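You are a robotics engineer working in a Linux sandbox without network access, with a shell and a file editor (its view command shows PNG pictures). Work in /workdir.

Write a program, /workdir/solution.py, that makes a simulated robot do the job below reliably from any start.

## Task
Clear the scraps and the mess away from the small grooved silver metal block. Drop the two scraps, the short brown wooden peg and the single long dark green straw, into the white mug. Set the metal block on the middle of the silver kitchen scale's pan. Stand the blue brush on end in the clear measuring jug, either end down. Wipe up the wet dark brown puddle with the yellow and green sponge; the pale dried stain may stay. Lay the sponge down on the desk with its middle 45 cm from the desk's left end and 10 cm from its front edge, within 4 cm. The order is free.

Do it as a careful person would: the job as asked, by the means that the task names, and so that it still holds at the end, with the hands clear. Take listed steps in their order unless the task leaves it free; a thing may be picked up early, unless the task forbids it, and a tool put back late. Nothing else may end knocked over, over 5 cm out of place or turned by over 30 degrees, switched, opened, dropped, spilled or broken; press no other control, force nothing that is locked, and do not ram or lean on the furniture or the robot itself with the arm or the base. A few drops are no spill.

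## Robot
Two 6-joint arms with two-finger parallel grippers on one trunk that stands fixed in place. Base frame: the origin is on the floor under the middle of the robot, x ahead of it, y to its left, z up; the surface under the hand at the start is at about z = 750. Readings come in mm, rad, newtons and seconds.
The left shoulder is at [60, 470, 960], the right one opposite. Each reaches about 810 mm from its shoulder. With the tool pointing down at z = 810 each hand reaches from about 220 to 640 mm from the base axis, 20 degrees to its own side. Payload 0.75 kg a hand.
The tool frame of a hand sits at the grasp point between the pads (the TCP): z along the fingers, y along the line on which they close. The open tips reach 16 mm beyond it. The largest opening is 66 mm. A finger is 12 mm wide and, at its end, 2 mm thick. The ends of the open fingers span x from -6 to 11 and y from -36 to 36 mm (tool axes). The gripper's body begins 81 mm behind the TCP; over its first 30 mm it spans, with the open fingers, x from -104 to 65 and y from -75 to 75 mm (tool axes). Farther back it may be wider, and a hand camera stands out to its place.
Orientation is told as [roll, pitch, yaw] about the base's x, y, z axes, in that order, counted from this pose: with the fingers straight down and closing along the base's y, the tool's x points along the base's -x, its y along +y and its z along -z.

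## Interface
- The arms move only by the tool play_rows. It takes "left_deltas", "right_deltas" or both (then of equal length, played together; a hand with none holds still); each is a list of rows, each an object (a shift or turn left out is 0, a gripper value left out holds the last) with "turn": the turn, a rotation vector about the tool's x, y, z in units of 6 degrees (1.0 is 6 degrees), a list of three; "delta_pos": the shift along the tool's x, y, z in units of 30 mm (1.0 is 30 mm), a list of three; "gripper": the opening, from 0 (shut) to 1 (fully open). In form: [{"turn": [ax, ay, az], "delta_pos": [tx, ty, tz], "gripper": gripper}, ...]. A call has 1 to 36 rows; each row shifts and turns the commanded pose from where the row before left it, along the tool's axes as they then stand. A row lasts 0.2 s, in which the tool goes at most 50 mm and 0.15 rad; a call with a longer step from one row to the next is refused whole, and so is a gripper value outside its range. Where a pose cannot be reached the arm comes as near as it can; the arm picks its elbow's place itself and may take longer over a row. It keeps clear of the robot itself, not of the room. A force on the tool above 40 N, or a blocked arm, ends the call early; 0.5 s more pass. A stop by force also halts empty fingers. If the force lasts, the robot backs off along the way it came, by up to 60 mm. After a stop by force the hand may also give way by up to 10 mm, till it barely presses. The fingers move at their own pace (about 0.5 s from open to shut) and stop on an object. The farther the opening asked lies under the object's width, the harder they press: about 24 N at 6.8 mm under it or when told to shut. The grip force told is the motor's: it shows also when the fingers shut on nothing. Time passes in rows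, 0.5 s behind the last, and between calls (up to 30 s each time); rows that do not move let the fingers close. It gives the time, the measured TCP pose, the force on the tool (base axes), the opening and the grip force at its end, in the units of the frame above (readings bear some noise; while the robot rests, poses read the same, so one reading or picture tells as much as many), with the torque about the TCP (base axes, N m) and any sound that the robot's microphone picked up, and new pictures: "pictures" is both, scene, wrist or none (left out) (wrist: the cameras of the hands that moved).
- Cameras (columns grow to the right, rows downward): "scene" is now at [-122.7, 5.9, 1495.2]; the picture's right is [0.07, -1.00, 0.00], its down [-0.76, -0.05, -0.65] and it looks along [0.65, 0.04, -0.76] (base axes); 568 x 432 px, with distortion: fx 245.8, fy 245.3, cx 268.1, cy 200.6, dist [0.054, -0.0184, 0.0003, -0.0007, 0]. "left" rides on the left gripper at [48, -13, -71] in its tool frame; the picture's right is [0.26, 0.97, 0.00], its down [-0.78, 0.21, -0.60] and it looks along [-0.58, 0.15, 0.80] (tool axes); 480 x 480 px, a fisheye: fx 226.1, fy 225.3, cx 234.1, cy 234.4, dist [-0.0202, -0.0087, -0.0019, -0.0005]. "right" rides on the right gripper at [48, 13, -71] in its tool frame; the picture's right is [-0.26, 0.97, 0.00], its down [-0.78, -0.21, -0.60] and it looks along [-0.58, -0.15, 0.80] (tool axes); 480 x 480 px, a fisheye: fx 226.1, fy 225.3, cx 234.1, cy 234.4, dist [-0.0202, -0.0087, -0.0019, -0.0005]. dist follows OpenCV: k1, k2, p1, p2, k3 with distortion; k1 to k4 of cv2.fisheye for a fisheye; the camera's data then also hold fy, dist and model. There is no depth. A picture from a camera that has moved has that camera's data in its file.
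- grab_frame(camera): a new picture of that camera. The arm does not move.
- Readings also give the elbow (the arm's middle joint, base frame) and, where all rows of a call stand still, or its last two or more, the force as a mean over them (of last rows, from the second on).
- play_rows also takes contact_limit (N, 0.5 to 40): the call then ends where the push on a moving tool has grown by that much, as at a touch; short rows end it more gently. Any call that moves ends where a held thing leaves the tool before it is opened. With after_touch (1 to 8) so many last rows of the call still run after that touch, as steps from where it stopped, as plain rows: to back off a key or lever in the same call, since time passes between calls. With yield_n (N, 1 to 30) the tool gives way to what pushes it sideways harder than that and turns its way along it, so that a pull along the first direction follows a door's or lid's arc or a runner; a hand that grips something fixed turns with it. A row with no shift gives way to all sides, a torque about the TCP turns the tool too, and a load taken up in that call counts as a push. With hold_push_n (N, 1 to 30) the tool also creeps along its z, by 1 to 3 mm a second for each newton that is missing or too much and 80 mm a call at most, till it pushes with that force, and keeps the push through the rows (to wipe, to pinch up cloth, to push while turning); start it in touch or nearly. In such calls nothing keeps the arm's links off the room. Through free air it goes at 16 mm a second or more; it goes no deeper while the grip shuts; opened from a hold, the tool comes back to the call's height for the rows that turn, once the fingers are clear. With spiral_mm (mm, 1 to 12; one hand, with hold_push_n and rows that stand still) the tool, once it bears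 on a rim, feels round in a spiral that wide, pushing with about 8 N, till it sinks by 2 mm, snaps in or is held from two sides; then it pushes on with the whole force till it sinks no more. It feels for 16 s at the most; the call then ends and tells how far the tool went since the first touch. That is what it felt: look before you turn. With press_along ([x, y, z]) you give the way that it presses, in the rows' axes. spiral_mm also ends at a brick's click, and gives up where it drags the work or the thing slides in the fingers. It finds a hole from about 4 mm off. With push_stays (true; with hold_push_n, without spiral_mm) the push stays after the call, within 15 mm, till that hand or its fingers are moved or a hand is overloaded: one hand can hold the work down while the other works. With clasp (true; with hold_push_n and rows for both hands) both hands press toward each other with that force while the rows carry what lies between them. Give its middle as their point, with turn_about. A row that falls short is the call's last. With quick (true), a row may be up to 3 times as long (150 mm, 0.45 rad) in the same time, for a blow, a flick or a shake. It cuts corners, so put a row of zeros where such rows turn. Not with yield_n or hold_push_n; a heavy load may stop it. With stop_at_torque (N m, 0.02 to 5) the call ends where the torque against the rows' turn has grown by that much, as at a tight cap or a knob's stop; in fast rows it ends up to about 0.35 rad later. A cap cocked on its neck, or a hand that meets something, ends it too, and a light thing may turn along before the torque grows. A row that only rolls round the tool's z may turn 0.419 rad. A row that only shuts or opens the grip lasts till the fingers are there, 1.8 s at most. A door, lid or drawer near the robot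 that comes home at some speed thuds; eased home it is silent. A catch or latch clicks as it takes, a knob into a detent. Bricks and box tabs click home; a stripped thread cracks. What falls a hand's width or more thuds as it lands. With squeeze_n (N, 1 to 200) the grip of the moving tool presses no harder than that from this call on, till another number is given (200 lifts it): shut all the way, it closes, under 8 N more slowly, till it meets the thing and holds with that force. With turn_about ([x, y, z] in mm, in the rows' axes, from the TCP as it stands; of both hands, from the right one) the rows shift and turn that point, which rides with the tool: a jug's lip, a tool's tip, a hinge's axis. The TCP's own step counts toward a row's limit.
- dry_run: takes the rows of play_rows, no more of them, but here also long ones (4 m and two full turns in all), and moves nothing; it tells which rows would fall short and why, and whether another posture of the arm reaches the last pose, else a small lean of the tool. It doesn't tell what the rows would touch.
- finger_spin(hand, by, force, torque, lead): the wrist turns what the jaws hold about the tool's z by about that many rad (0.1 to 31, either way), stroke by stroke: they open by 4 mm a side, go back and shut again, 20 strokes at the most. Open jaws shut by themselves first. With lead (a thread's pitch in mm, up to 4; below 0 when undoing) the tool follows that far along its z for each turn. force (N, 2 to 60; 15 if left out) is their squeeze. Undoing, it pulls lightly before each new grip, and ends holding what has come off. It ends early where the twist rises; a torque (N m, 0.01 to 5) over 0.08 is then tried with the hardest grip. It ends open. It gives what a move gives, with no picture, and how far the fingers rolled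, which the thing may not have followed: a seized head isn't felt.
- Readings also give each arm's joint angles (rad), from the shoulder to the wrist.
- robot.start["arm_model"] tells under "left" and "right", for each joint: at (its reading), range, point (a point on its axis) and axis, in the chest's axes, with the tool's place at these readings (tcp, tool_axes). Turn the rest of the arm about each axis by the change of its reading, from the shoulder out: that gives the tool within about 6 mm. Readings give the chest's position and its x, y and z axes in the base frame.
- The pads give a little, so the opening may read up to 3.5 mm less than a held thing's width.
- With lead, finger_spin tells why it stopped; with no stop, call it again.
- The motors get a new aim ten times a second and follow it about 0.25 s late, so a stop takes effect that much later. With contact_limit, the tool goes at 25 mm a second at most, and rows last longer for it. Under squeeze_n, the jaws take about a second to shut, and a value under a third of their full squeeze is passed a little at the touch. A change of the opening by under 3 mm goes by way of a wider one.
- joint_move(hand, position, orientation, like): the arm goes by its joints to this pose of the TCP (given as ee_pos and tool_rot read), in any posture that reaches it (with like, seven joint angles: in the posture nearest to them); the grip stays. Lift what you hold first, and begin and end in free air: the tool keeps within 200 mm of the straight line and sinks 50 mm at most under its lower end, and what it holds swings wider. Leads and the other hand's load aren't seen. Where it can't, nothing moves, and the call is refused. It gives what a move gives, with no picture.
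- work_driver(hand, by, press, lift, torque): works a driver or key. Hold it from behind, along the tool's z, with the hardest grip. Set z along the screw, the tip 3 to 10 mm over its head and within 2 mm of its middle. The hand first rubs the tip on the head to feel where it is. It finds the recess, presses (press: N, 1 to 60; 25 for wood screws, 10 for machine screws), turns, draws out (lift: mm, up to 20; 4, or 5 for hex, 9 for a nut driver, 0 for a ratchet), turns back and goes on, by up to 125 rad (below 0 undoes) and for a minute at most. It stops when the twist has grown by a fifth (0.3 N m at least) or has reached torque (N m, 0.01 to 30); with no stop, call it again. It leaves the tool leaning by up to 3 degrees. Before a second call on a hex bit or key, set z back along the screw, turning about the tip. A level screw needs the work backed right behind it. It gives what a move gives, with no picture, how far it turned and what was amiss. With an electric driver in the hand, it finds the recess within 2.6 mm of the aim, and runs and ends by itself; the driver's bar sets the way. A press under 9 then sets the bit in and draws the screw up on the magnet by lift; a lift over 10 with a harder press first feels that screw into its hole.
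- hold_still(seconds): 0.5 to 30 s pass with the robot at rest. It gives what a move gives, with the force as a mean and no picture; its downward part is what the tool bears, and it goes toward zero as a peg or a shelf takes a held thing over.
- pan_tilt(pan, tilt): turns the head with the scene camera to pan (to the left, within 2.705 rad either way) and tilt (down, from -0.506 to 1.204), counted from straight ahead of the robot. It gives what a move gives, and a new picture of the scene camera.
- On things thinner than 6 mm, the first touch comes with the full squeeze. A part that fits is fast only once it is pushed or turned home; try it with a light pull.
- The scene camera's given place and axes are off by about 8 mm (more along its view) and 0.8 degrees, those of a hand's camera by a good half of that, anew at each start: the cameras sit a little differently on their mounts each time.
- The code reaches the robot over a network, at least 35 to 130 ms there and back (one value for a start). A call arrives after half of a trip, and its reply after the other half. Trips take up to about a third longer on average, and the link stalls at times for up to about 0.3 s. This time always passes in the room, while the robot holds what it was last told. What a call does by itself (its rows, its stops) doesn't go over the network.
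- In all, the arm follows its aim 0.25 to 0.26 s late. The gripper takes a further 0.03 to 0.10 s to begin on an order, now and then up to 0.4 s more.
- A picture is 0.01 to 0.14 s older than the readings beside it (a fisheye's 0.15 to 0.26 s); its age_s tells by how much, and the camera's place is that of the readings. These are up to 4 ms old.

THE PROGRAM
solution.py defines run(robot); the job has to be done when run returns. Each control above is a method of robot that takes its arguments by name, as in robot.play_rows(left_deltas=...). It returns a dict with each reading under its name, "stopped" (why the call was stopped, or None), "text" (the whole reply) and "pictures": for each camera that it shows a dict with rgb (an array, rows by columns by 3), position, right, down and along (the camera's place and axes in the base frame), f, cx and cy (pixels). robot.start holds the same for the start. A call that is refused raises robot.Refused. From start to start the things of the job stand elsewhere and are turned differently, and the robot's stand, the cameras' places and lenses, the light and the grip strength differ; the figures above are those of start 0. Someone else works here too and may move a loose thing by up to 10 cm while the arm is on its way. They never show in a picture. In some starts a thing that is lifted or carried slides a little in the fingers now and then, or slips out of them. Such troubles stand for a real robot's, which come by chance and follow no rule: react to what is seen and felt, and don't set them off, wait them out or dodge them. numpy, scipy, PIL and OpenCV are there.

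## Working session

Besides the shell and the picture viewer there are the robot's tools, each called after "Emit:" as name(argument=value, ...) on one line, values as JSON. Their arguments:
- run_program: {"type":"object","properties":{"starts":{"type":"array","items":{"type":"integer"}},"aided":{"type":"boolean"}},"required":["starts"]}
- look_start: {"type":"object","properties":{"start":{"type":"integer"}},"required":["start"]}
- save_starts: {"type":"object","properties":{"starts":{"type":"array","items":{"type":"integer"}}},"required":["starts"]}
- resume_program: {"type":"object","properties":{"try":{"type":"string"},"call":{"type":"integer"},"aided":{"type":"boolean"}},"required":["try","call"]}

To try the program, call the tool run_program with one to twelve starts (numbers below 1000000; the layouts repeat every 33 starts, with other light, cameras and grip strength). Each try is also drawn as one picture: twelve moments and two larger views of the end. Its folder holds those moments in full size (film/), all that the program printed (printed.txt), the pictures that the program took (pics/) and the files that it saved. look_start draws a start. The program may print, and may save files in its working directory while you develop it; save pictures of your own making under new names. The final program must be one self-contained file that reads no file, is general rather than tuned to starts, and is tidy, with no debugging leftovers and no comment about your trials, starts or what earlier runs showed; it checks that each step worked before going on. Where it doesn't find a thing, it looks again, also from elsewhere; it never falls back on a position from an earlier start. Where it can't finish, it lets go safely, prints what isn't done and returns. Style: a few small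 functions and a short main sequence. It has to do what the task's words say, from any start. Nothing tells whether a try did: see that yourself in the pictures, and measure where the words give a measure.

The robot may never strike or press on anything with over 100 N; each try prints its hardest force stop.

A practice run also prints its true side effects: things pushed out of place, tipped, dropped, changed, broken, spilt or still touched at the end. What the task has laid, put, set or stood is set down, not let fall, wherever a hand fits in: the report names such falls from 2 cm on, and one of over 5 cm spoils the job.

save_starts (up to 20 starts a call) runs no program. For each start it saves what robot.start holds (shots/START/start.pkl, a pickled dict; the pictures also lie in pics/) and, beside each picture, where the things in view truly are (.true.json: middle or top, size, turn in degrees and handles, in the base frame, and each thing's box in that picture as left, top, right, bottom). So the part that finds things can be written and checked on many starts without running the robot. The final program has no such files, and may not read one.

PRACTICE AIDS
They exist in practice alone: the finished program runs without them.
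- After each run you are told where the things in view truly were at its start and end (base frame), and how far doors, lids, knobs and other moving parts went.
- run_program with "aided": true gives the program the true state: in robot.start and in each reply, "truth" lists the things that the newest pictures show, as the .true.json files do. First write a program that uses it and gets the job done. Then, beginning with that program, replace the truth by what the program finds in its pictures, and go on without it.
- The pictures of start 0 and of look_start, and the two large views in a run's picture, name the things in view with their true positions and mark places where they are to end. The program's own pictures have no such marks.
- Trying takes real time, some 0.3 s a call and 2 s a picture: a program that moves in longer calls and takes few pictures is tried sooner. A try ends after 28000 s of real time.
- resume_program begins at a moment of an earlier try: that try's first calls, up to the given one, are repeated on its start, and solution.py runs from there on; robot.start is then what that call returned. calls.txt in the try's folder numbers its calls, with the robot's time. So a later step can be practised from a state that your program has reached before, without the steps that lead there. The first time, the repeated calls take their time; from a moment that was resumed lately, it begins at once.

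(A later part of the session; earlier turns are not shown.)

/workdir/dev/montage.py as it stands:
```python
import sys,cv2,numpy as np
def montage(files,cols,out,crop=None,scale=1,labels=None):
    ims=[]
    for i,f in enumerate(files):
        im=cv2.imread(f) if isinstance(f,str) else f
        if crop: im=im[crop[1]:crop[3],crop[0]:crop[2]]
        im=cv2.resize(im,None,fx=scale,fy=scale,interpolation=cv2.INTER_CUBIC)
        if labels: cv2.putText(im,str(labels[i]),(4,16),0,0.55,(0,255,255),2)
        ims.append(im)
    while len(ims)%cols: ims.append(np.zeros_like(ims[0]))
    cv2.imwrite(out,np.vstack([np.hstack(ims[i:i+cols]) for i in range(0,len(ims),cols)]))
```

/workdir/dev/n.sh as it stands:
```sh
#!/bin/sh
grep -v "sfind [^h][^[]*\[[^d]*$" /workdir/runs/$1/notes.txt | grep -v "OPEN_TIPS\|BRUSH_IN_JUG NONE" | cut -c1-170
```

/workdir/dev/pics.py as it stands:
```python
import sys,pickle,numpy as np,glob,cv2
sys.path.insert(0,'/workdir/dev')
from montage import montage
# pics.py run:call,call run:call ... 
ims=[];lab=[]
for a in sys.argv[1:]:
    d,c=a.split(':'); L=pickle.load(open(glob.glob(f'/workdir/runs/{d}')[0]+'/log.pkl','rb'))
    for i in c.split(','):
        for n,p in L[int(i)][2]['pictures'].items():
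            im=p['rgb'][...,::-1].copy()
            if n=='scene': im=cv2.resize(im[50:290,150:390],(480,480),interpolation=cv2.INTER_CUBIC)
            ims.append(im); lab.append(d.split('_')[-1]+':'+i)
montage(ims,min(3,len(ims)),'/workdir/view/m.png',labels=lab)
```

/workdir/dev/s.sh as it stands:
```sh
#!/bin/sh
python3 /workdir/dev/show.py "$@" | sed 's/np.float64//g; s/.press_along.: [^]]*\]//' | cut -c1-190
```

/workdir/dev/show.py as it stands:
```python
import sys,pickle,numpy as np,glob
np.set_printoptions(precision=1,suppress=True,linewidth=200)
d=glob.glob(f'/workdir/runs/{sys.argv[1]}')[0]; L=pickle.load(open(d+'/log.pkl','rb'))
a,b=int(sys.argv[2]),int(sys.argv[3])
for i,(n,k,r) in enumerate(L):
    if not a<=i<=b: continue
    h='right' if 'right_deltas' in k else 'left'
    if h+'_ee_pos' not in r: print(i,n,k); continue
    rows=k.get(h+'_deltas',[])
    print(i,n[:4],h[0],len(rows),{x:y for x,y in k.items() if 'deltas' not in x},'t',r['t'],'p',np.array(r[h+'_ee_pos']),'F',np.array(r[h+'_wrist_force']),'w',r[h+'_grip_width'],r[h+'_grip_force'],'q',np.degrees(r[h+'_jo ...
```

```bash
cd /workdir; grep -h "TRUTH\|wfind sponge\|touch" runs/029_start10[89]/notes.txt | cut -c1-260; python dev/pics.py 029_start109:$(grep TRUTH runs/029_start109/notes.txt | sed 's/#\([0-9]*\).*/\1/' | tail -10 | head -9 | paste -sd,)
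```

```text
   #8 wfind sponge  [302.2 454.3 752.6] 44.6 0.76 d [1.6 1.1]
   #11 wfind sponge  [302.1 453.9 750. ] 44.0 0.73 d [-0.1 -0.3]
#22 touch left [288.6 473.4 780.9] load low 767.05
#26 TRUTH ease tips [272.5 482.2 764.4] [313.2 440.4 795.5] w 66.0 0.0 [300.0, 458.0, 766.0] [[353.0, 468.0, 779.0], [311.0, 511.0, 779.0], [247.0, 448.0, 753.0], [289.0, 405.0, 767.0]] 782.0
#28 TRUTH ease tips [280.3 478.5 763.8] [320.8 436.9 795.1] w 66.0 0.0 [302.0, 455.0, 766.0] [[356.0, 463.0, 767.0], [315.0, 508.0, 753.0], [249.0, 447.0, 753.0], [289.0, 403.0, 779.0]] 782.0
#30 TRUTH ease tips [282.6 474.3 762.6] [323.1 432.6 793.9] w 66.0 0.1 [305.0, 451.0, 766.0] [[358.0, 460.0, 767.0], [317.0, 504.0, 753.0], [252.0, 442.0, 753.0], [293.0, 399.0, 779.0]] 782.0
#32 TRUTH ease tips [288.3 469.4 762.5] [328.5 427.5 793.8] w 66.0 0.1 [310.0, 446.0, 766.0] [[363.0, 453.0, 779.0], [324.0, 498.0, 753.0], [257.0, 439.0, 753.0], [296.0, 394.0, 779.0]] 782.0
#34 TRUTH ease tips [286.6 466.5 760.5] [328.6 423.7 788.2] w 66.0 0.1 [311.0, 444.0, 766.0] [[364.0, 454.0, 779.0], [322.0, 497.0, 753.0], [258.0, 435.0, 753.0], [299.0, 392.0, 779.0]] 782.0
#36 TRUTH ease tips [288.8 466.  760.7] [332.1 422.  783.9] w 66.0 0.1 [312.0, 444.0, 766.0] [[365.0, 452.0, 779.0], [325.0, 496.0, 753.0], [259.0, 436.0, 753.0], [299.0, 391.0, 779.0]] 782.0
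#38 TRUTH ease tips [293.2 464.9 763.2] [337.4 419.6 781.9] w 66.0 0.1 [316.0, 442.0, 766.0] [[369.0, 448.0, 779.0], [330.0, 494.0, 753.0], [262.0, 435.0, 753.0], [301.0, 390.0, 779.0]] 782.0
#40 TRUTH ease tips [294.5 464.6 763. ] [339.5 418.6 777.7] w 66.0 0.1 [316.0, 441.0, 766.0] [[370.0, 447.0, 779.0], [330.0, 493.0, 754.0], [263.0, 434.0, 754.0], [303.0, 389.0, 779.0]] 783.0
#42 TRUTH ease tips [295.5 462.5 762.2] [341.  415.8 772.3] w 66.0 0.1 [317.0, 440.0, 766.0] [[371.0, 446.0, 778.0], [331.0, 492.0, 756.0], [264.0, 433.0, 754.0], [304.0, 387.0, 778.0]] 784.0
#44 TRUTH ease tips [295.8 460.5 762.4] [341.8 413.5 767.8] w 66.0 0.0 [317.0, 438.0, 767.0] [[371.0, 444.0, 778.0], [330.0, 491.0, 758.0], [264.0, 430.0, 756.0], [306.0, 385.0, 778.0]] 786.0
#46 TRUTH ease tips [296.3 456.3 761.5] [342.3 409.  762.3] w 66.0 0.1 [320.0, 434.0, 766.0] [[373.0, 445.0, 779.0], [330.0, 487.0, 753.0], [268.0, 423.0, 753.0], [310.0, 381.0, 779.0]] 782.0
#48 touch left [322.9 435.4 766.3] load low 750.58
#52 TRUTH end tips [293.1 456.3 765.6] [339.1 409.1 764.9] w 40.6 6.5 [319.0, 435.0, 767.0] [[372.0, 442.0, 754.0], [329.0, 488.0, 754.0], [266.0, 428.0, 754.0], [309.0, 383.0, 754.0]] 783.0
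   #8 wfind sponge  [422.8 432.1 753.1] 38.2 0.81 d [9.4 1.8]
   #11 wfind sponge  [415.8 423.4 752.3] 38.2 0.8 d [-7.  -8.6]
   #14 wfind sponge  [415.8 422.6 751.5] 38.2 0.79 d [ 0.  -0.9]
#23 touch left [402.6 442.9 780. ] load low 766.01
#27 TRUTH ease tips [387.  451.9 764.4] [423.6 406.6 795.4] w 66.0 0.0 [417.0, 425.0, 766.0] [[470.0, 432.0, 753.0], [431.0, 477.0, 767.0], [364.0, 418.0, 779.0], [403.0, 373.0, 753.0]] 782.0
#29 TRUTH ease tips [394.9 446.7 767.4] [430.9 401.2 798.8] w 66.0 0.1 [422.0, 421.0, 766.0] [[476.0, 428.0, 779.0], [437.0, 473.0, 753.0], [369.0, 415.0, 753.0], [407.0, 370.0, 779.0]] 782.0
#31 TRUTH ease tips [397.8 441.5 763.9] [434.  396.2 795.5] w 66.0 0.1 [426.0, 418.0, 767.0] [[479.0, 428.0, 754.0], [437.0, 471.0, 779.0], [373.0, 408.0, 779.0], [416.0, 365.0, 754.0]] 783.0
#33 TRUTH ease tips [401.6 436.7 761.5] [437.5 391.2 793.1] w 66.0 0.2 [431.0, 415.0, 768.0] [[484.0, 427.0, 758.0], [438.0, 469.0, 778.0], [378.0, 403.0, 778.0], [423.0, 361.0, 758.0]] 786.0
#35 TRUTH ease tips [401.4 434.6 760.3] [439.1 388.  787.9] w 66.0 0.0 [432.0, 414.0, 766.0] [[484.0, 426.0, 753.0], [440.0, 467.0, 753.0], [379.0, 401.0, 753.0], [424.0, 360.0, 753.0]] 782.0
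#37 TRUTH ease tips [404.4 434.4 760.8] [443.  386.1 784.1] w 66.0 0.1 [433.0, 413.0, 766.0] [[486.0, 425.0, 779.0], [442.0, 466.0, 753.0], [381.0, 401.0, 767.0], [424.0, 360.0, 779.0]] 782.0
#39 TRUTH ease tips [405.3 432.6 760.8] [444.7 383.2 780. ] w 66.0 0.1 [434.0, 412.0, 766.0] [[486.0, 424.0, 779.0], [443.0, 465.0, 754.0], [381.0, 401.0, 754.0], [424.0, 359.0, 779.0]] 782.0
#41 TRUTH ease tips [407.  430.  760.8] [447.2 379.7 775.6] w 66.0 0.1 [434.0, 411.0, 767.0] [[488.0, 421.0, 779.0], [444.0, 465.0, 757.0], [381.0, 400.0, 757.0], [426.0, 357.0, 777.0]] 786.0
#43 TRUTH ease tips [408.5 429.  761.1] [449.2 378.  771.5] w 66.0 0.0 [436.0, 410.0, 769.0] [[489.0, 419.0, 779.0], [445.0, 464.0, 761.0], [382.0, 400.0, 760.0], [427.0, 356.0, 776.0]] 789.0
#45 TRUTH ease tips [408.4 426.4 761. ] [449.1 374.8 767.1] w 66.0 0.1 [436.0, 408.0, 771.0] [[490.0, 416.0, 779.0], [445.0, 462.0, 768.0], [382.0, 398.0, 764.0], [428.0, 353.0, 774.0]] 794.0
#47 TRUTH ease tips [408.2 425.2 759.2] [449.2 373.5 760.4] w 66.0 0.0 [437.0, 404.0, 783.0] [[486.0, 410.0, 801.0], [471.0, 439.0, 766.0], [388.0, 398.0, 765.0], [403.0, 368.0, 802.0]] 816.0
#49 touch left [430.2 400.9 765.9] load low 749.91
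#54 TRUTH end tips [403.2 425.2 764.4] [443.8 373.2 763.5] w 66.0 0.0 [436.0, 407.0, 783.0] [[485.0, 415.0, 801.0], [470.0, 442.0, 764.0], [388.0, 399.0, 763.0], [403.0, 371.0, 802.0]] 815.0
```

View /workdir/view/m.png

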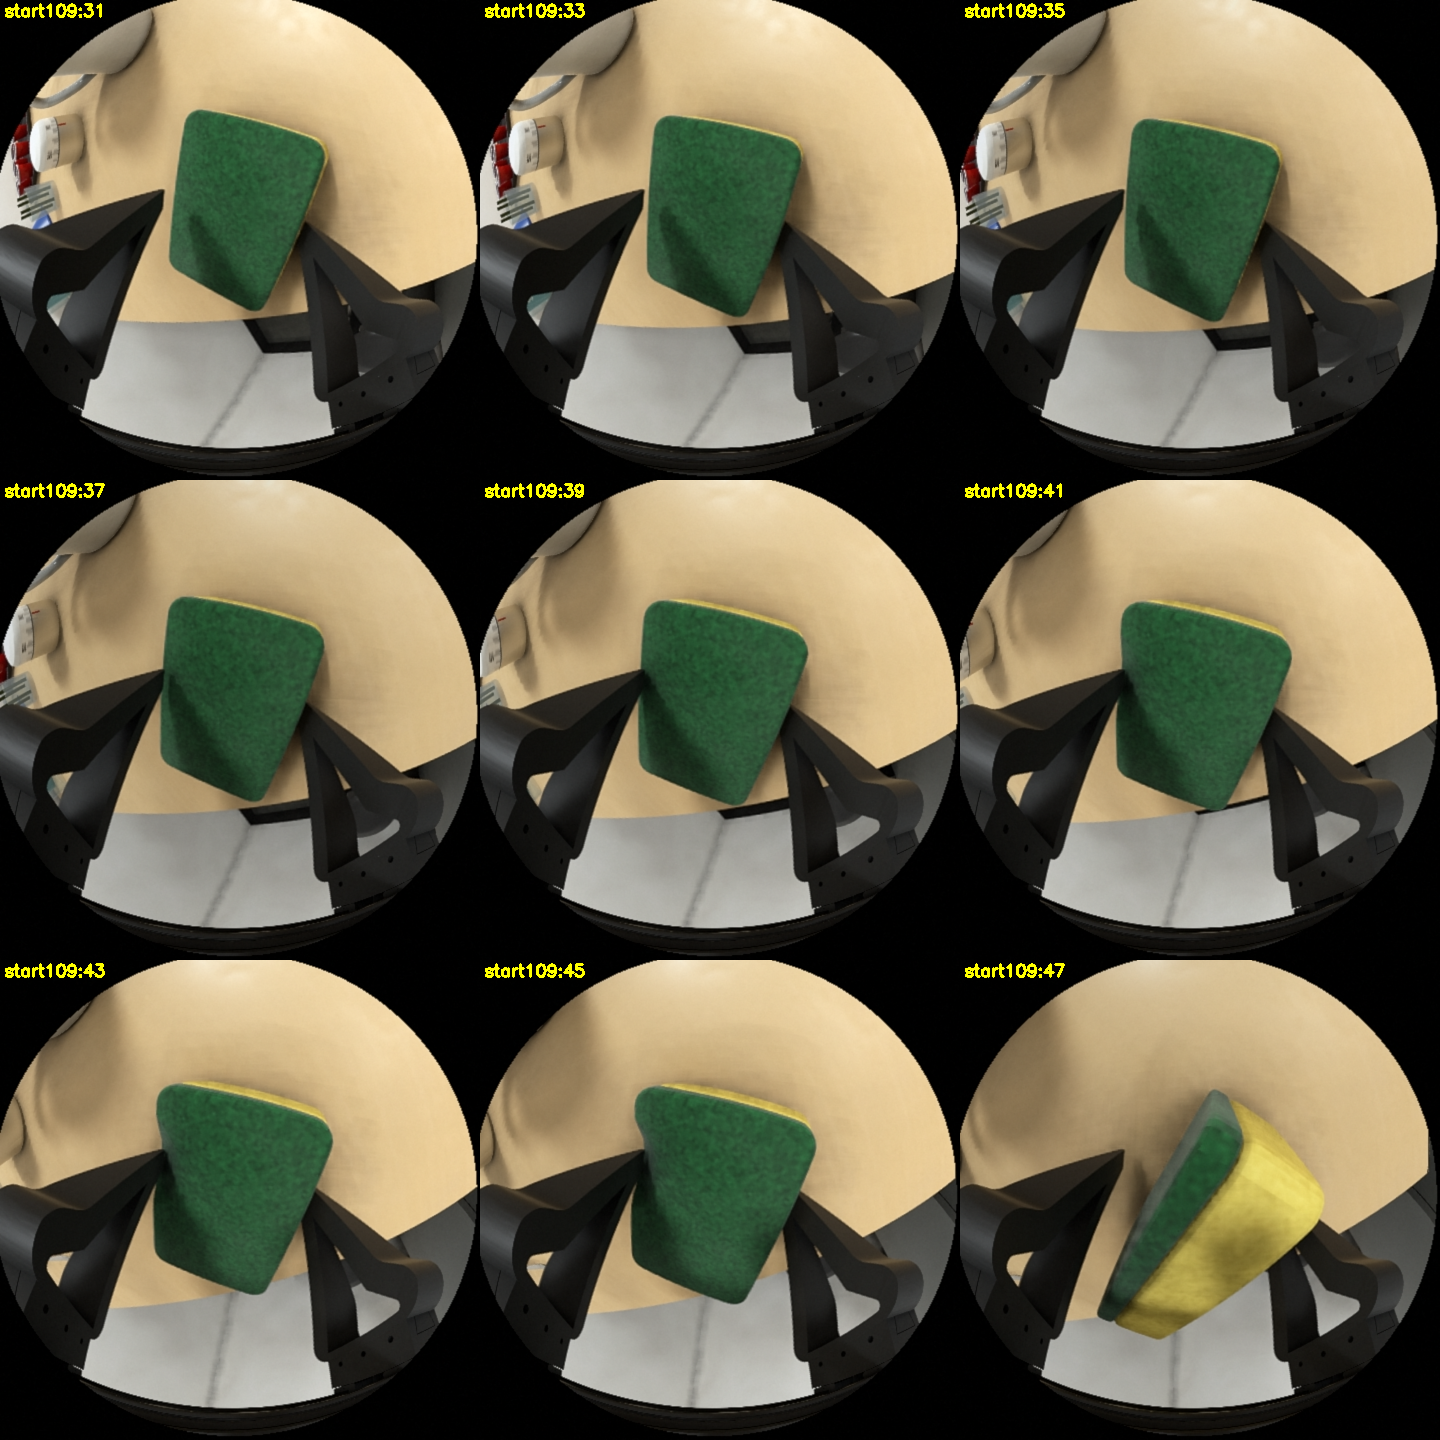

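```bash
cd /workdir; dev/n.sh 028_start109 | grep -v "BLOCK_ON_PAN NONE\| wet " | sed -n 1,62p | uniq; dev/s.sh 028_start109 38 51
```

```text
   plan left 3.65 [401.8  97.3 764.2 223.7 -20.    0. ] room 3.76 [  0. 270. -20.   0.]
   plan right -inf [410.6  95.5 764.2 -66.3 -20.    0. ] room -51.5 [  0. -20. -20.   0.]
   plan left 3.65 [401.8  97.3 764.2 223.7 -20.    0. ] room 3.76 [  0. 270. -20.   0.]
   #7 wfind block  [408.   92.7 741.8] -47.33 1.54 d [  0.5 -10. ]
   #10 wfind block  [405.7  91.6 740.7] -48.5 1.33 d [-2.3 -1.1]
#14 touch left [398.4  85.9 764.6] load low 750.49
#24 PICKED block left w 37.1 33.4 offset [ -2.8 -11.5]
   plan left -221.31 [353.4  48.2 767.2  84.2 -20.    0. ] room 12.63 
#31 touch left [351.8  35.6 766.1] load low 748.4
   plan right 6.37 [355.8  31.7 766.1  88.7  15.    0. ] room 4.12 [ 0. 90. 15.  0.]
   #40 wfind block  [358.3  23.6 741. ] -0.33 1.18 d [ 2.5 -9.9]
   #43 wfind block  [351.2  32.5 732. ] 2.0 1.03 d [-7.1  8.9]
   #46 wfind block  [349.9  34.8 727.6] 2.83 1.0 d [-1.3  2.3]
#50 touch right [347.2  39.9 764.6] load low 748.51
PRINT #50 the fingers do not get down beside the block
   plan left 12.67 [355.8  30.9 766.  268.7   0.    0. ] room 4.46 [  0. 270.   0.   0.]
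   plan right 6.87 [355.8  31.7 766.1  88.7  15.    0. ] room 4.28 [ 0. 90. 15.  0.]
   plan left 12.67 [355.8  30.9 766.  268.7   0.    0. ] room 4.46 [  0. 270.   0.   0.]
   plan right 6.87 [355.8  31.7 766.1  88.7  15.    0. ] room 4.28 [ 0. 90. 15.  0.]
   #57 wfind block  [357.6  24.9 741. ] 0.0 1.2 d [ 1.8 -8.5]
   #60 wfind block  [351.   31.9 732. ] 2.33 1.02 d [-6.6  7. ]
   #63 wfind block  [351.3  37.1 725.7] -0.0 1.01 d [0.3 5.2]
#67 touch right [350.4  43.4 764.6] load low 748.52
PRINT #67 the fingers do not get down beside the block
   plan left 12.26 [355.9  30.9 766.  268.7   0.    0. ] room 4.32 [  0. 270.   0.   0.]
   plan right 6.47 [355.9  31.7 766.1  88.7  15.    0. ] room 4.15 [ 0. 90. 15.  0.]
   plan left 12.26 [355.9  30.9 766.  268.7   0.    0. ] room 4.32 [  0. 270.   0.   0.]
   plan right 6.47 [355.9  31.7 766.1  88.7  15.    0. ] room 4.15 [ 0. 90. 15.  0.]
   #74 wfind block  [357.1  24.5 741. ] 0.0 1.2 d [ 1.2 -9. ]
   #77 wfind block  [350.4  31.  732. ] 2.33 1.03 d [-6.7  6.5]
   #80 wfind block  [350.7  36.3 726.8] 1.5 0.99 d [0.4 5.4]
   #83 wfind block  [351.2  35.9 728.4] 2.33 0.97 d [ 0.4 -0.4]
#87 touch right [350.1  40.2 764.6] load low 748.51
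PRINT #87 the fingers do not get down beside the block
   plan left 11.14 [355.7  30.8 766.  268.3   0.    0. ] room 3.95 [  0. 270.   0.   0.]
   plan right 5.45 [355.8  31.6 766.1  88.3  15.    0. ] room 3.78 [ 0. 90. 15.  0.]
   plan left 11.14 [355.7  30.8 766.  268.3   0.    0. ] room 3.95 [  0. 270.   0.   0.]
   plan right 5.45 [355.8  31.6 766.1  88.3  15.    0. ] room 3.78 [ 0. 90. 15.  0.]
   #94 wfind block  [357.5  24.3 741. ] 0.67 1.2 d [ 1.7 -9. ]
   #97 wfind block  [350.9  31.8 732. ] 2.17 1.06 d [-6.6  7.5]
   #100 wfind block  [351.   37.1 726.3] 1.83 0.98 d [0.1 5.4]
   #103 wfind block  [351.2  35.6 727.3] 2.33 0.97 d [ 0.2 -1.6]
#107 touch right [348.5  39.  764.1] load low 748.03
PRINT #107 the fingers do not get down beside the block
   plan left 22.42 [408.3  34.1 764.2 185.5 -20.    0. ] room 10.76 [  0. 180. -20.   0.]
   plan right 13.04 [400.4  33.4 764.2 185.5 -20.    0. ] room 11.52 [ -8. 180. -20.   0.]
   plan left 22.42 [408.3  34.1 764.2 185.5 -20.    0. ] room 10.76 [  0. 180. -20.   0.]
   #114 wfind peg  [418.9  26.1 750. ] -2.83 0.6 d [5.6 2.6]
   #117 wfind peg  [417.6  26.7 750. ] -0.67 0.41 d [-1.4  0.6]
#122 touch left [408.5  27.2 764.8] load low 750.67
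#124 PICKED peg left w 7.5 33.6 offset [ 0.5 -7.9]
   #129 wfind MUG_FROM_ABOVE  [457.  231.9 750. ] 0.0 0.65 d [4.2 3.6]
   #132 wfind MUG_FROM_CLOSE  [455.5 231.6 751. ] 0.0 0.63 d [-1.5 -0.3]
   plan left 11.11 [350.2 280.8 763.4 109.9 -25.    0. ] room 13.33 [-50. 180. -25.   0.]
   plan right -inf [363.1 245.  763.4 -70.1 -25.    0. ] room -27.07 [-30.   0. -25.   0.]
   plan left 11.11 [350.2 280.8 763.4 109.9 -25.    0. ] room 13.33 [-50. 180. -25.   0.]
   #143 wfind straw  [370.5 222.7 750. ] -72.07 0.85 d [1.4 7.1]
38 play r 18 {} t 91.0 p [356.6  27.4 935.2] F [-14.7 -22.5  -4.8] w 66.0 0.1 q [ 56.  39.  56.   8.  72. -34.] 
39 play r 4 {} t 92.3 p [357.1  30.2 892. ] F [3.2 4.6 7.2] w 66.0 0.1 q [ 57.  41.  61.   9.  64. -35.] 
40 grab_frame {'camera': 'right'}
41 play r 1 {} t 93.7 p [355.3  23.1 878.8] F [ 8.1 11.6  2.1] w 66.0 0.1 q [ 56.  41.  64.   9.  63. -36.] 
42 play r 7 {} t 95.7 p [356.9  25.9 805.2] F [3.1 4.9 6.6] w 66.0 0.1 q [ 56.  47.  68.  10.  52. -39.] 
43 grab_frame {'camera': 'right'}
44 play r 1 {} t 97.0 p [349.8  22.  803.5] F [-6.  -9.9 -4.6] w 66.0 0.0 q [ 56.  47.  68.  10.  55. -40.] 
45 play r 2 {} t 98.0 p [352.1  26.8 792.9] F [ -7.1 -10.8   4.5] w 66.0 0.1 q [ 57.  48.  68.  11.  52. -41.] 
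46 grab_frame {'camera': 'right'}
47 play r 3 {'squeeze_n': 200} t 100.2 p [351.1  27.4 790.9] F [-10.6 -16.2   2.1] w 59.8 0.1 q [ 57.  48.  68.  11.  52. -41.] 
48 play r 2 {} t 101.1 p [345.9  35.8 777.6] F [-11.8 -19.4   4.7] w 59.8 0.0 q [ 58.  51.  66.  11.  52. -41.] 
49 play r 2 {} t 102.1 p [346.5  38.9 764.7] F [-14.5 -22.1  11.2] w 59.5 0.0 q [ 58.  52.  65.  11.  51. -41.] 
50 play r 10 {'hold_push_n': 4, } t 104.7 p [347.2  39.9 764.6] F [-10.6 -18.5   9.3] w 59.8 0.0 q [ 58.  53.  65.  11.  50. -41.] 
51 play r 7 {} t 106.7 p [344.1  36.6 856.3] F [-1.1 -3.1 -7.8] w 59.8 0.1 q [ 58.  45.  60.  10.  65. -38.] 
```

```bash
cd /workdir; dev/n.sh 028_start107 | grep -v "BLOCK_ON_PAN NONE\| wet [0-9]* \[" | sed -n 1,70p | uniq; dev/s.sh 028_start107 18 32
```

```text
#3 SURVEY t 6.8 ['block', 'brush', 'peg', 'sponge', 'straw'] wet 205
   plan left 2.26 [360.4  82.6 764.2 234.7 -20.    0. ] room 5.86 [  0. 200. -20.   0.]
   plan right -14.06 [358.4  84.6 764.2 214.7 -20.    0. ] room 1.42 [  0. 180. -20.   0.]
   plan left 2.26 [360.4  82.6 764.2 234.7 -20.    0. ] room 5.86 [  0. 200. -20.   0.]
   #7 wfind block  [365.3  87.4 741. ] 33.0 1.58 d [ 0.4 -1.6]
   #10 wfind block  [368.2  83.4 741.1] 35.0 1.35 d [ 2.9 -4. ]
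#14 touch left [364.6  76.1 767.4] load low 753.3
#21 PICKED block left w 37.4 22.7 offset [ 4.6 -7.4]
   plan left -200.52 [305.8  53.7 767.2 -59.4 -20.    0. ] room 15.39 
#25 STOP stopped in row 2 (left hand): the force on the tool passed its limit at 40 N (the readings are from after the stop); the commanded pose is now the mea
PRINT #25 the left arm was stopped in row 2 (left hand): the force on the tool passed its limit at 40 N (the readings are from after the stop); the commanded pose is now 
#30 touch left [366.1  77.1 779.1] load low 761.49
#35 SURVEY t 71.5 ['block', 'brush', 'peg', 'sponge', 'straw'] wet 209
   plan left 10.23 [361.6  79.5 764.2 237.7 -20.    0. ] room 5.83 [  0. 270. -20.   0.]
   plan right -6.15 [364.1  81.9 765.6  67.7  25.    0. ] room 2.65 [  0. 100.  25.   0.]
   plan left 10.23 [361.6  79.5 764.2 237.7 -20.    0. ] room 5.83 [  0. 270. -20.   0.]
   #39 wfind block  [366.2  84.  743.2] -35.17 1.54 d [-4.2  5.3]
   #42 wfind block  [368.4  80.8 743.2] -33.83 1.39 d [ 2.2 -3.1]
#46 touch left [364.9  72.2 767.7] load low 753.5
#54 PICKED block left w 37.1 23.5 offset [ 3.6 -6.6]
   plan left -199.49 [305.9  52.6 767.2 -59.5 -20.    0. ] room 16.63 
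#61 touch left [311.7  44.  770.4] load low 752.55
#66 SURVEY t 131.7 ['block', 'brush', 'peg', 'sponge', 'straw'] wet 209
   plan right 25.68 [306.5  52.4 765.9 123.3  20.    0. ] room 15.54 [ 0. 90. 20.  0.]
   #71 wfind block  [308.7  55.8 741. ] 32.0 1.54 d [3.9 0.8]
   #74 wfind block  [302.2  59.6 735.1] 31.17 1.46 d [-6.5  3.8]
#78 touch right [301.6  59.  768.3] load low 752.42
PRINT #78 the fingers do not get down beside the block
#81 SURVEY t 165.2 ['block', 'brush', 'peg', 'sponge', 'straw'] wet 209
   plan left 30.94 [306.1  52.9 766.  303.3   0.    0. ] room 11.0 [  0. 270.   0.   0.]
   plan right 25.68 [306.5  52.4 765.9 123.3  20.    0. ] room 15.54 [ 0. 90. 20.  0.]
   plan left 30.94 [306.1  52.9 766.  303.3   0.    0. ] room 11.0 [  0. 270.   0.   0.]
   plan right 25.68 [306.5  52.4 765.9 123.3  20.    0. ] room 15.54 [ 0. 90. 20.  0.]
   #86 wfind block  [308.2  56.5 741. ] 30.5 1.51 d [3.5 1.5]
   #89 wfind block  [303.   59.6 734.3] 31.5 1.44 d [-5.3  3.1]
#93 touch right [303.4  58.8 768.3] load low 752.42
PRINT #93 the fingers do not get down beside the block
#96 SURVEY t 197.6 ['block', 'brush', 'peg', 'sponge', 'straw'] wet 209
   plan left 30.94 [306.2  52.9 766.  303.7   0.    0. ] room 11.0 [  0. 270.   0.   0.]
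   plan right 25.56 [306.5  52.4 765.9 123.7  20.    0. ] room 15.54 [ 0. 90. 20.  0.]
   plan left 30.94 [306.2  52.9 766.  303.7   0.    0. ] room 11.0 [  0. 270.   0.   0.]
   plan right 25.56 [306.5  52.4 765.9 123.7  20.    0. ] room 15.54 [ 0. 90. 20.  0.]
   #101 wfind block  [308.1  56.  741. ] 30.67 1.52 d [3.3 1. ]
   #104 wfind block  [303.   59.6 735.9] 30.83 1.42 d [-5.1  3.6]
#108 touch right [301.5  57.8 768.6] load low 752.71
PRINT #108 the fingers do not get down beside the block
#111 SURVEY t 231.1 ['block', 'brush', 'peg', 'sponge', 'straw'] wet 212
   plan left 27.45 [357.3  38.  764.8 182.  -15.    0. ] room 14.3 [  0. 180. -15.   0.]
   plan right 19.73 [357.3  38.  764.8 182.  -15.    0. ] room 14.3 [  0. 180. -15.   0.]
   plan left 27.45 [357.3  38.  764.8 182.  -15.    0. ] room 14.3 [  0. 180. -15.   0.]
   #115 wfind peg  [371.   40.7 750. ] -0.5 0.55 d [3.  9.5]
   #118 wfind peg  [391.5  28.9 750. ] -6.0 0.6 d [ 20.5 -11.9]
   #121 wfind peg NONE [428.    4.2 750. ] 2.5 0.31 d [ 36.5 -24.6]
PRINT #121 the left hand's camera does not show the thing where it was
#124 SURVEY t 266.1 ['block', 'brush', 'sponge', 'straw'] wet 212
   #129 wfind peg NONE [411.6 280.1 750. ] 39.17 0.23
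   #132 wfind peg NONE [551.  313.9 750. ] 6.17 0.22
   #135 wfind peg NONE [428.8   0.2 750. ] 0.83 0.12
PRINT #135 the peg is nowhere to be seen
#136 SURVEY t 316.6 ['block', 'brush', 'sponge', 'straw'] wet 212
   #141 wfind peg NONE [410.2 280.5 750. ] 39.0 0.23
   #144 wfind peg NONE [566.  311.4 750. ] -16.0 0.22
   #147 wfind peg NONE [428.4  -1.  750. ] 0.83 0.13
PRINT #147 the peg is nowhere to be seen
18 play l 1 {} t 36.3 p [364.6  76.6 768.6] F [-1.5  1.6 -1.8] w 59.8 0.0 q [ 60.  50.  71. -20.  70. -57.] 
19 play l 1 {} t 37.1 p [364.2  77.  768.6] F [-1.   0.9 -3.2] w 59.8 0.1 q [ 60.  50.  71. -20.  70. -57.] 
20 play l 1 {} t 37.9 p [363.9  77.9 768.9] F [-0.6  1.8 -4.3] w 59.8 0.1 q [ 60.  50.  71. -20.  70. -57.] 
21 play l 3 {'squeeze_n': 200} t 39.9 p [364.1  77.8 769.4] F [ 1.5 -2.9 -0.5] w 37.4 22.7 q [ 60.  50.  71. -20.  71. -57.] 
22 play l 11 {} t 44.4 p [365.   74.5 960.2] F [-0.6  1.8 -9.8] w 37.1 23.0 q [ 60.  39.  54. -19.  99. -67.] 
23 play l 11 {} t 47.2 p [305.7  49.6 965.5] F [ 17.9 -33.    6.5] w 37.1 22.4 q [ 60.  49.  34.  -1. 120.  -0.] 
24 play l 1 {} t 48.0 p [305.7  50.2 963.2] F [ 20.2 -34.9   6.9] w 37.1 22.3 q [ 60.  49.  35.  -1. 119.  -0.] 
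25 play l 13 {} t 48.8 p [305.7  50.  961.1] F [-3.6  6.5 -3.7] w 37.1 23.2 q [ 60.  49.  35.  -1. 119.  -0.] stopped in row 2 (left hand): the force on the tool passed its limit at 40 
26 play l 1 {} t 49.6 p [296.6  66.3 960.4] F [ 16.9 -29.6   4.4] w 37.1 22.9 q [ 60.  43.  46.  -1. 115.   0.] 
27 play l 11 {} t 52.4 p [362.9  75.6 959.3] F [ 15.7 -26.8   2.3] w 37.1 22.7 q [ 60.  37.  57. -18.  96. -66.] 
28 play l 13 {} t 55.6 p [364.1  74.6 812.1] F [ 2.1 -4.4  5.3] w 37.1 21.8 q [ 59.  44.  72. -19.  72. -58.] 
29 play l 3 {} t 56.8 p [364.3  76.5 784.1] F [ 2.4 -5.4  5.3] w 37.1 22.1 q [ 59.  47.  73. -19.  69. -57.] 
30 play l 10 {'hold_push_n': 4, } t 59.3 p [366.1  77.1 779.1] F [ 0.  -1.9 11.2] w 37.1 22.1 q [ 59.  47.  74. -20.  68. -57.] 
31 play l 3 {'squeeze_n': 200} t 61.1 p [366.   77.  778.9] F [ 3.5 -5.7  0.9] w 65.1 0.0 q [ 59.  47.  74. -20.  68. -57.] 
32 play l 8 {} t 63.4 p [360.7  86.3 830. ] F [-1.2  2.7 -9.6] w 65.1 0.1 q [ 59.  42.  73. -19.  76. -60.] 
```

```bash
cd /workdir; python dev/pics.py 028_start109:40,43,46 028_start107:71,74,121; dev/s.sh 028_start107 69 80;  dev/s.sh 028_start107 113 123; ls runs/028_start109/film
```

```text
69 play r 1 {} t 146.5 p [309.5  49.5 909.9] F [-13.8 -25.3  -4.2] w 66.1 0.0 q [ 58.  43.  55.  19.  74. -69.] 
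70 play r 2 {} t 147.5 p [310.9  52.  887.2] F [3.1 4.7 6.4] w 66.1 0.0 q [ 58.  44.  57.  19.  70. -70.] 
71 grab_frame {'camera': 'right'}
72 play r 1 {} t 149.1 p [309.6  53.6 884.5] F [5.  6.7 4.9] w 66.1 0.0 q [ 58.  44.  58.  19.  70. -69.] 
73 play r 6 {} t 150.8 p [309.5  54.8 804.9] F [4.1 4.1 5.2] w 66.1 0.1 q [ 59.  50.  62.  21.  59. -73.] 
74 grab_frame {'camera': 'right'}
75 play r 3 {'squeeze_n': 200} t 152.7 p [308.6  54.3 801.3] F [ -6.6 -10.8   4. ] w 59.8 0.2 q [ 59.  50.  62.  21.  59. -73.] 
76 play r 2 {} t 153.7 p [301.9  59.8 786.7] F [4.  5.1 6.1] w 59.8 0.1 q [ 60.  52.  63.  21.  57. -72.] 
77 play r 2 {} t 154.6 p [301.3  58.7 768.4] F [3.6 3.6 9. ] w 59.8 0.1 q [ 60.  53.  63.  21.  55. -73.] 
78 play r 10 {'hold_push_n': 4, } t 157.2 p [301.6  59.  768.3] F [-0.9 -4.7 10.1] w 59.1 0.0 q [ 60.  53.  63.  21.  55. -73.] 
79 play r 8 {} t 159.4 p [295.8  51.8 875.3] F [-0.8 -2.2 -9.5] w 59.8 0.1 q [ 60.  45.  58.  19.  71. -66.] 
80 play r 21 {} t 164.2 p [ 245.8 -451.  1062. ] F [  2.3   1.2 -10.2] w 59.8 0.1 q [  5. -32. 119.   1.  94.   5.] 
113 play l 30 {} t 246.2 p [358.2  41.4 963.1] F [-9.7 19.6 -3.3] w 65.1 0.0 q [  60.   29.   68.  -14.   76. -115.] 
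114 play l 7 {} t 248.2 p [361.6  34.2 879.3] F [ 2.9 -4.1  6.3] w 65.1 0.0 q [  60.   34.   76.  -15.   63. -111.] 
115 grab_frame {'camera': 'left'}
116 play l 1 {} t 250.0 p [362.9  41.2 868.3] F [  6.3 -13.3   2.3] w 65.1 0.1 q [  60.   34.   78.  -15.   61. -114.] 
117 play l 5 {} t 251.6 p [363.4  39.8 813.5] F [ 3.1 -5.1  5.8] w 65.1 0.1 q [  59.   39.   81.  -16.   52. -112.] 
118 grab_frame {'camera': 'left'}
119 play l 2 {} t 253.7 p [382.2  32.8 835.1] F [-12.1  19.1   0. ] w 65.1 0.1 q [  58.   39.   76.  -14.   56. -121.] 
120 play l 2 {} t 254.6 p [384.2  30.3 811. ] F [-2.5  4.2  5.4] w 65.1 0.0 q [  58.   42.   76.  -15.   53. -120.] 
121 grab_frame {'camera': 'left'}
122 play l 8 {} t 258.0 p [383.   34.  941.4] F [-1.   2.  -9.7] w 65.1 0.0 q [  58.   34.   63.  -12.   75. -126.] 
123 play l 32 {} t 265.0 p [ 244.7  600.2 1065.1] F [-8.9 -6.8 -9.8] w 65.1 0.0 q [-36. -25. 113.   1.  92. -37.] 
00_0s.png
01_98s.png
02_217s.png
03_463s.png
04_541s.png
05_661s.png
06_776s.png
07_803s.png
08_912s.png
09_964s.png
10_1037s.png
11_1078s.png
```

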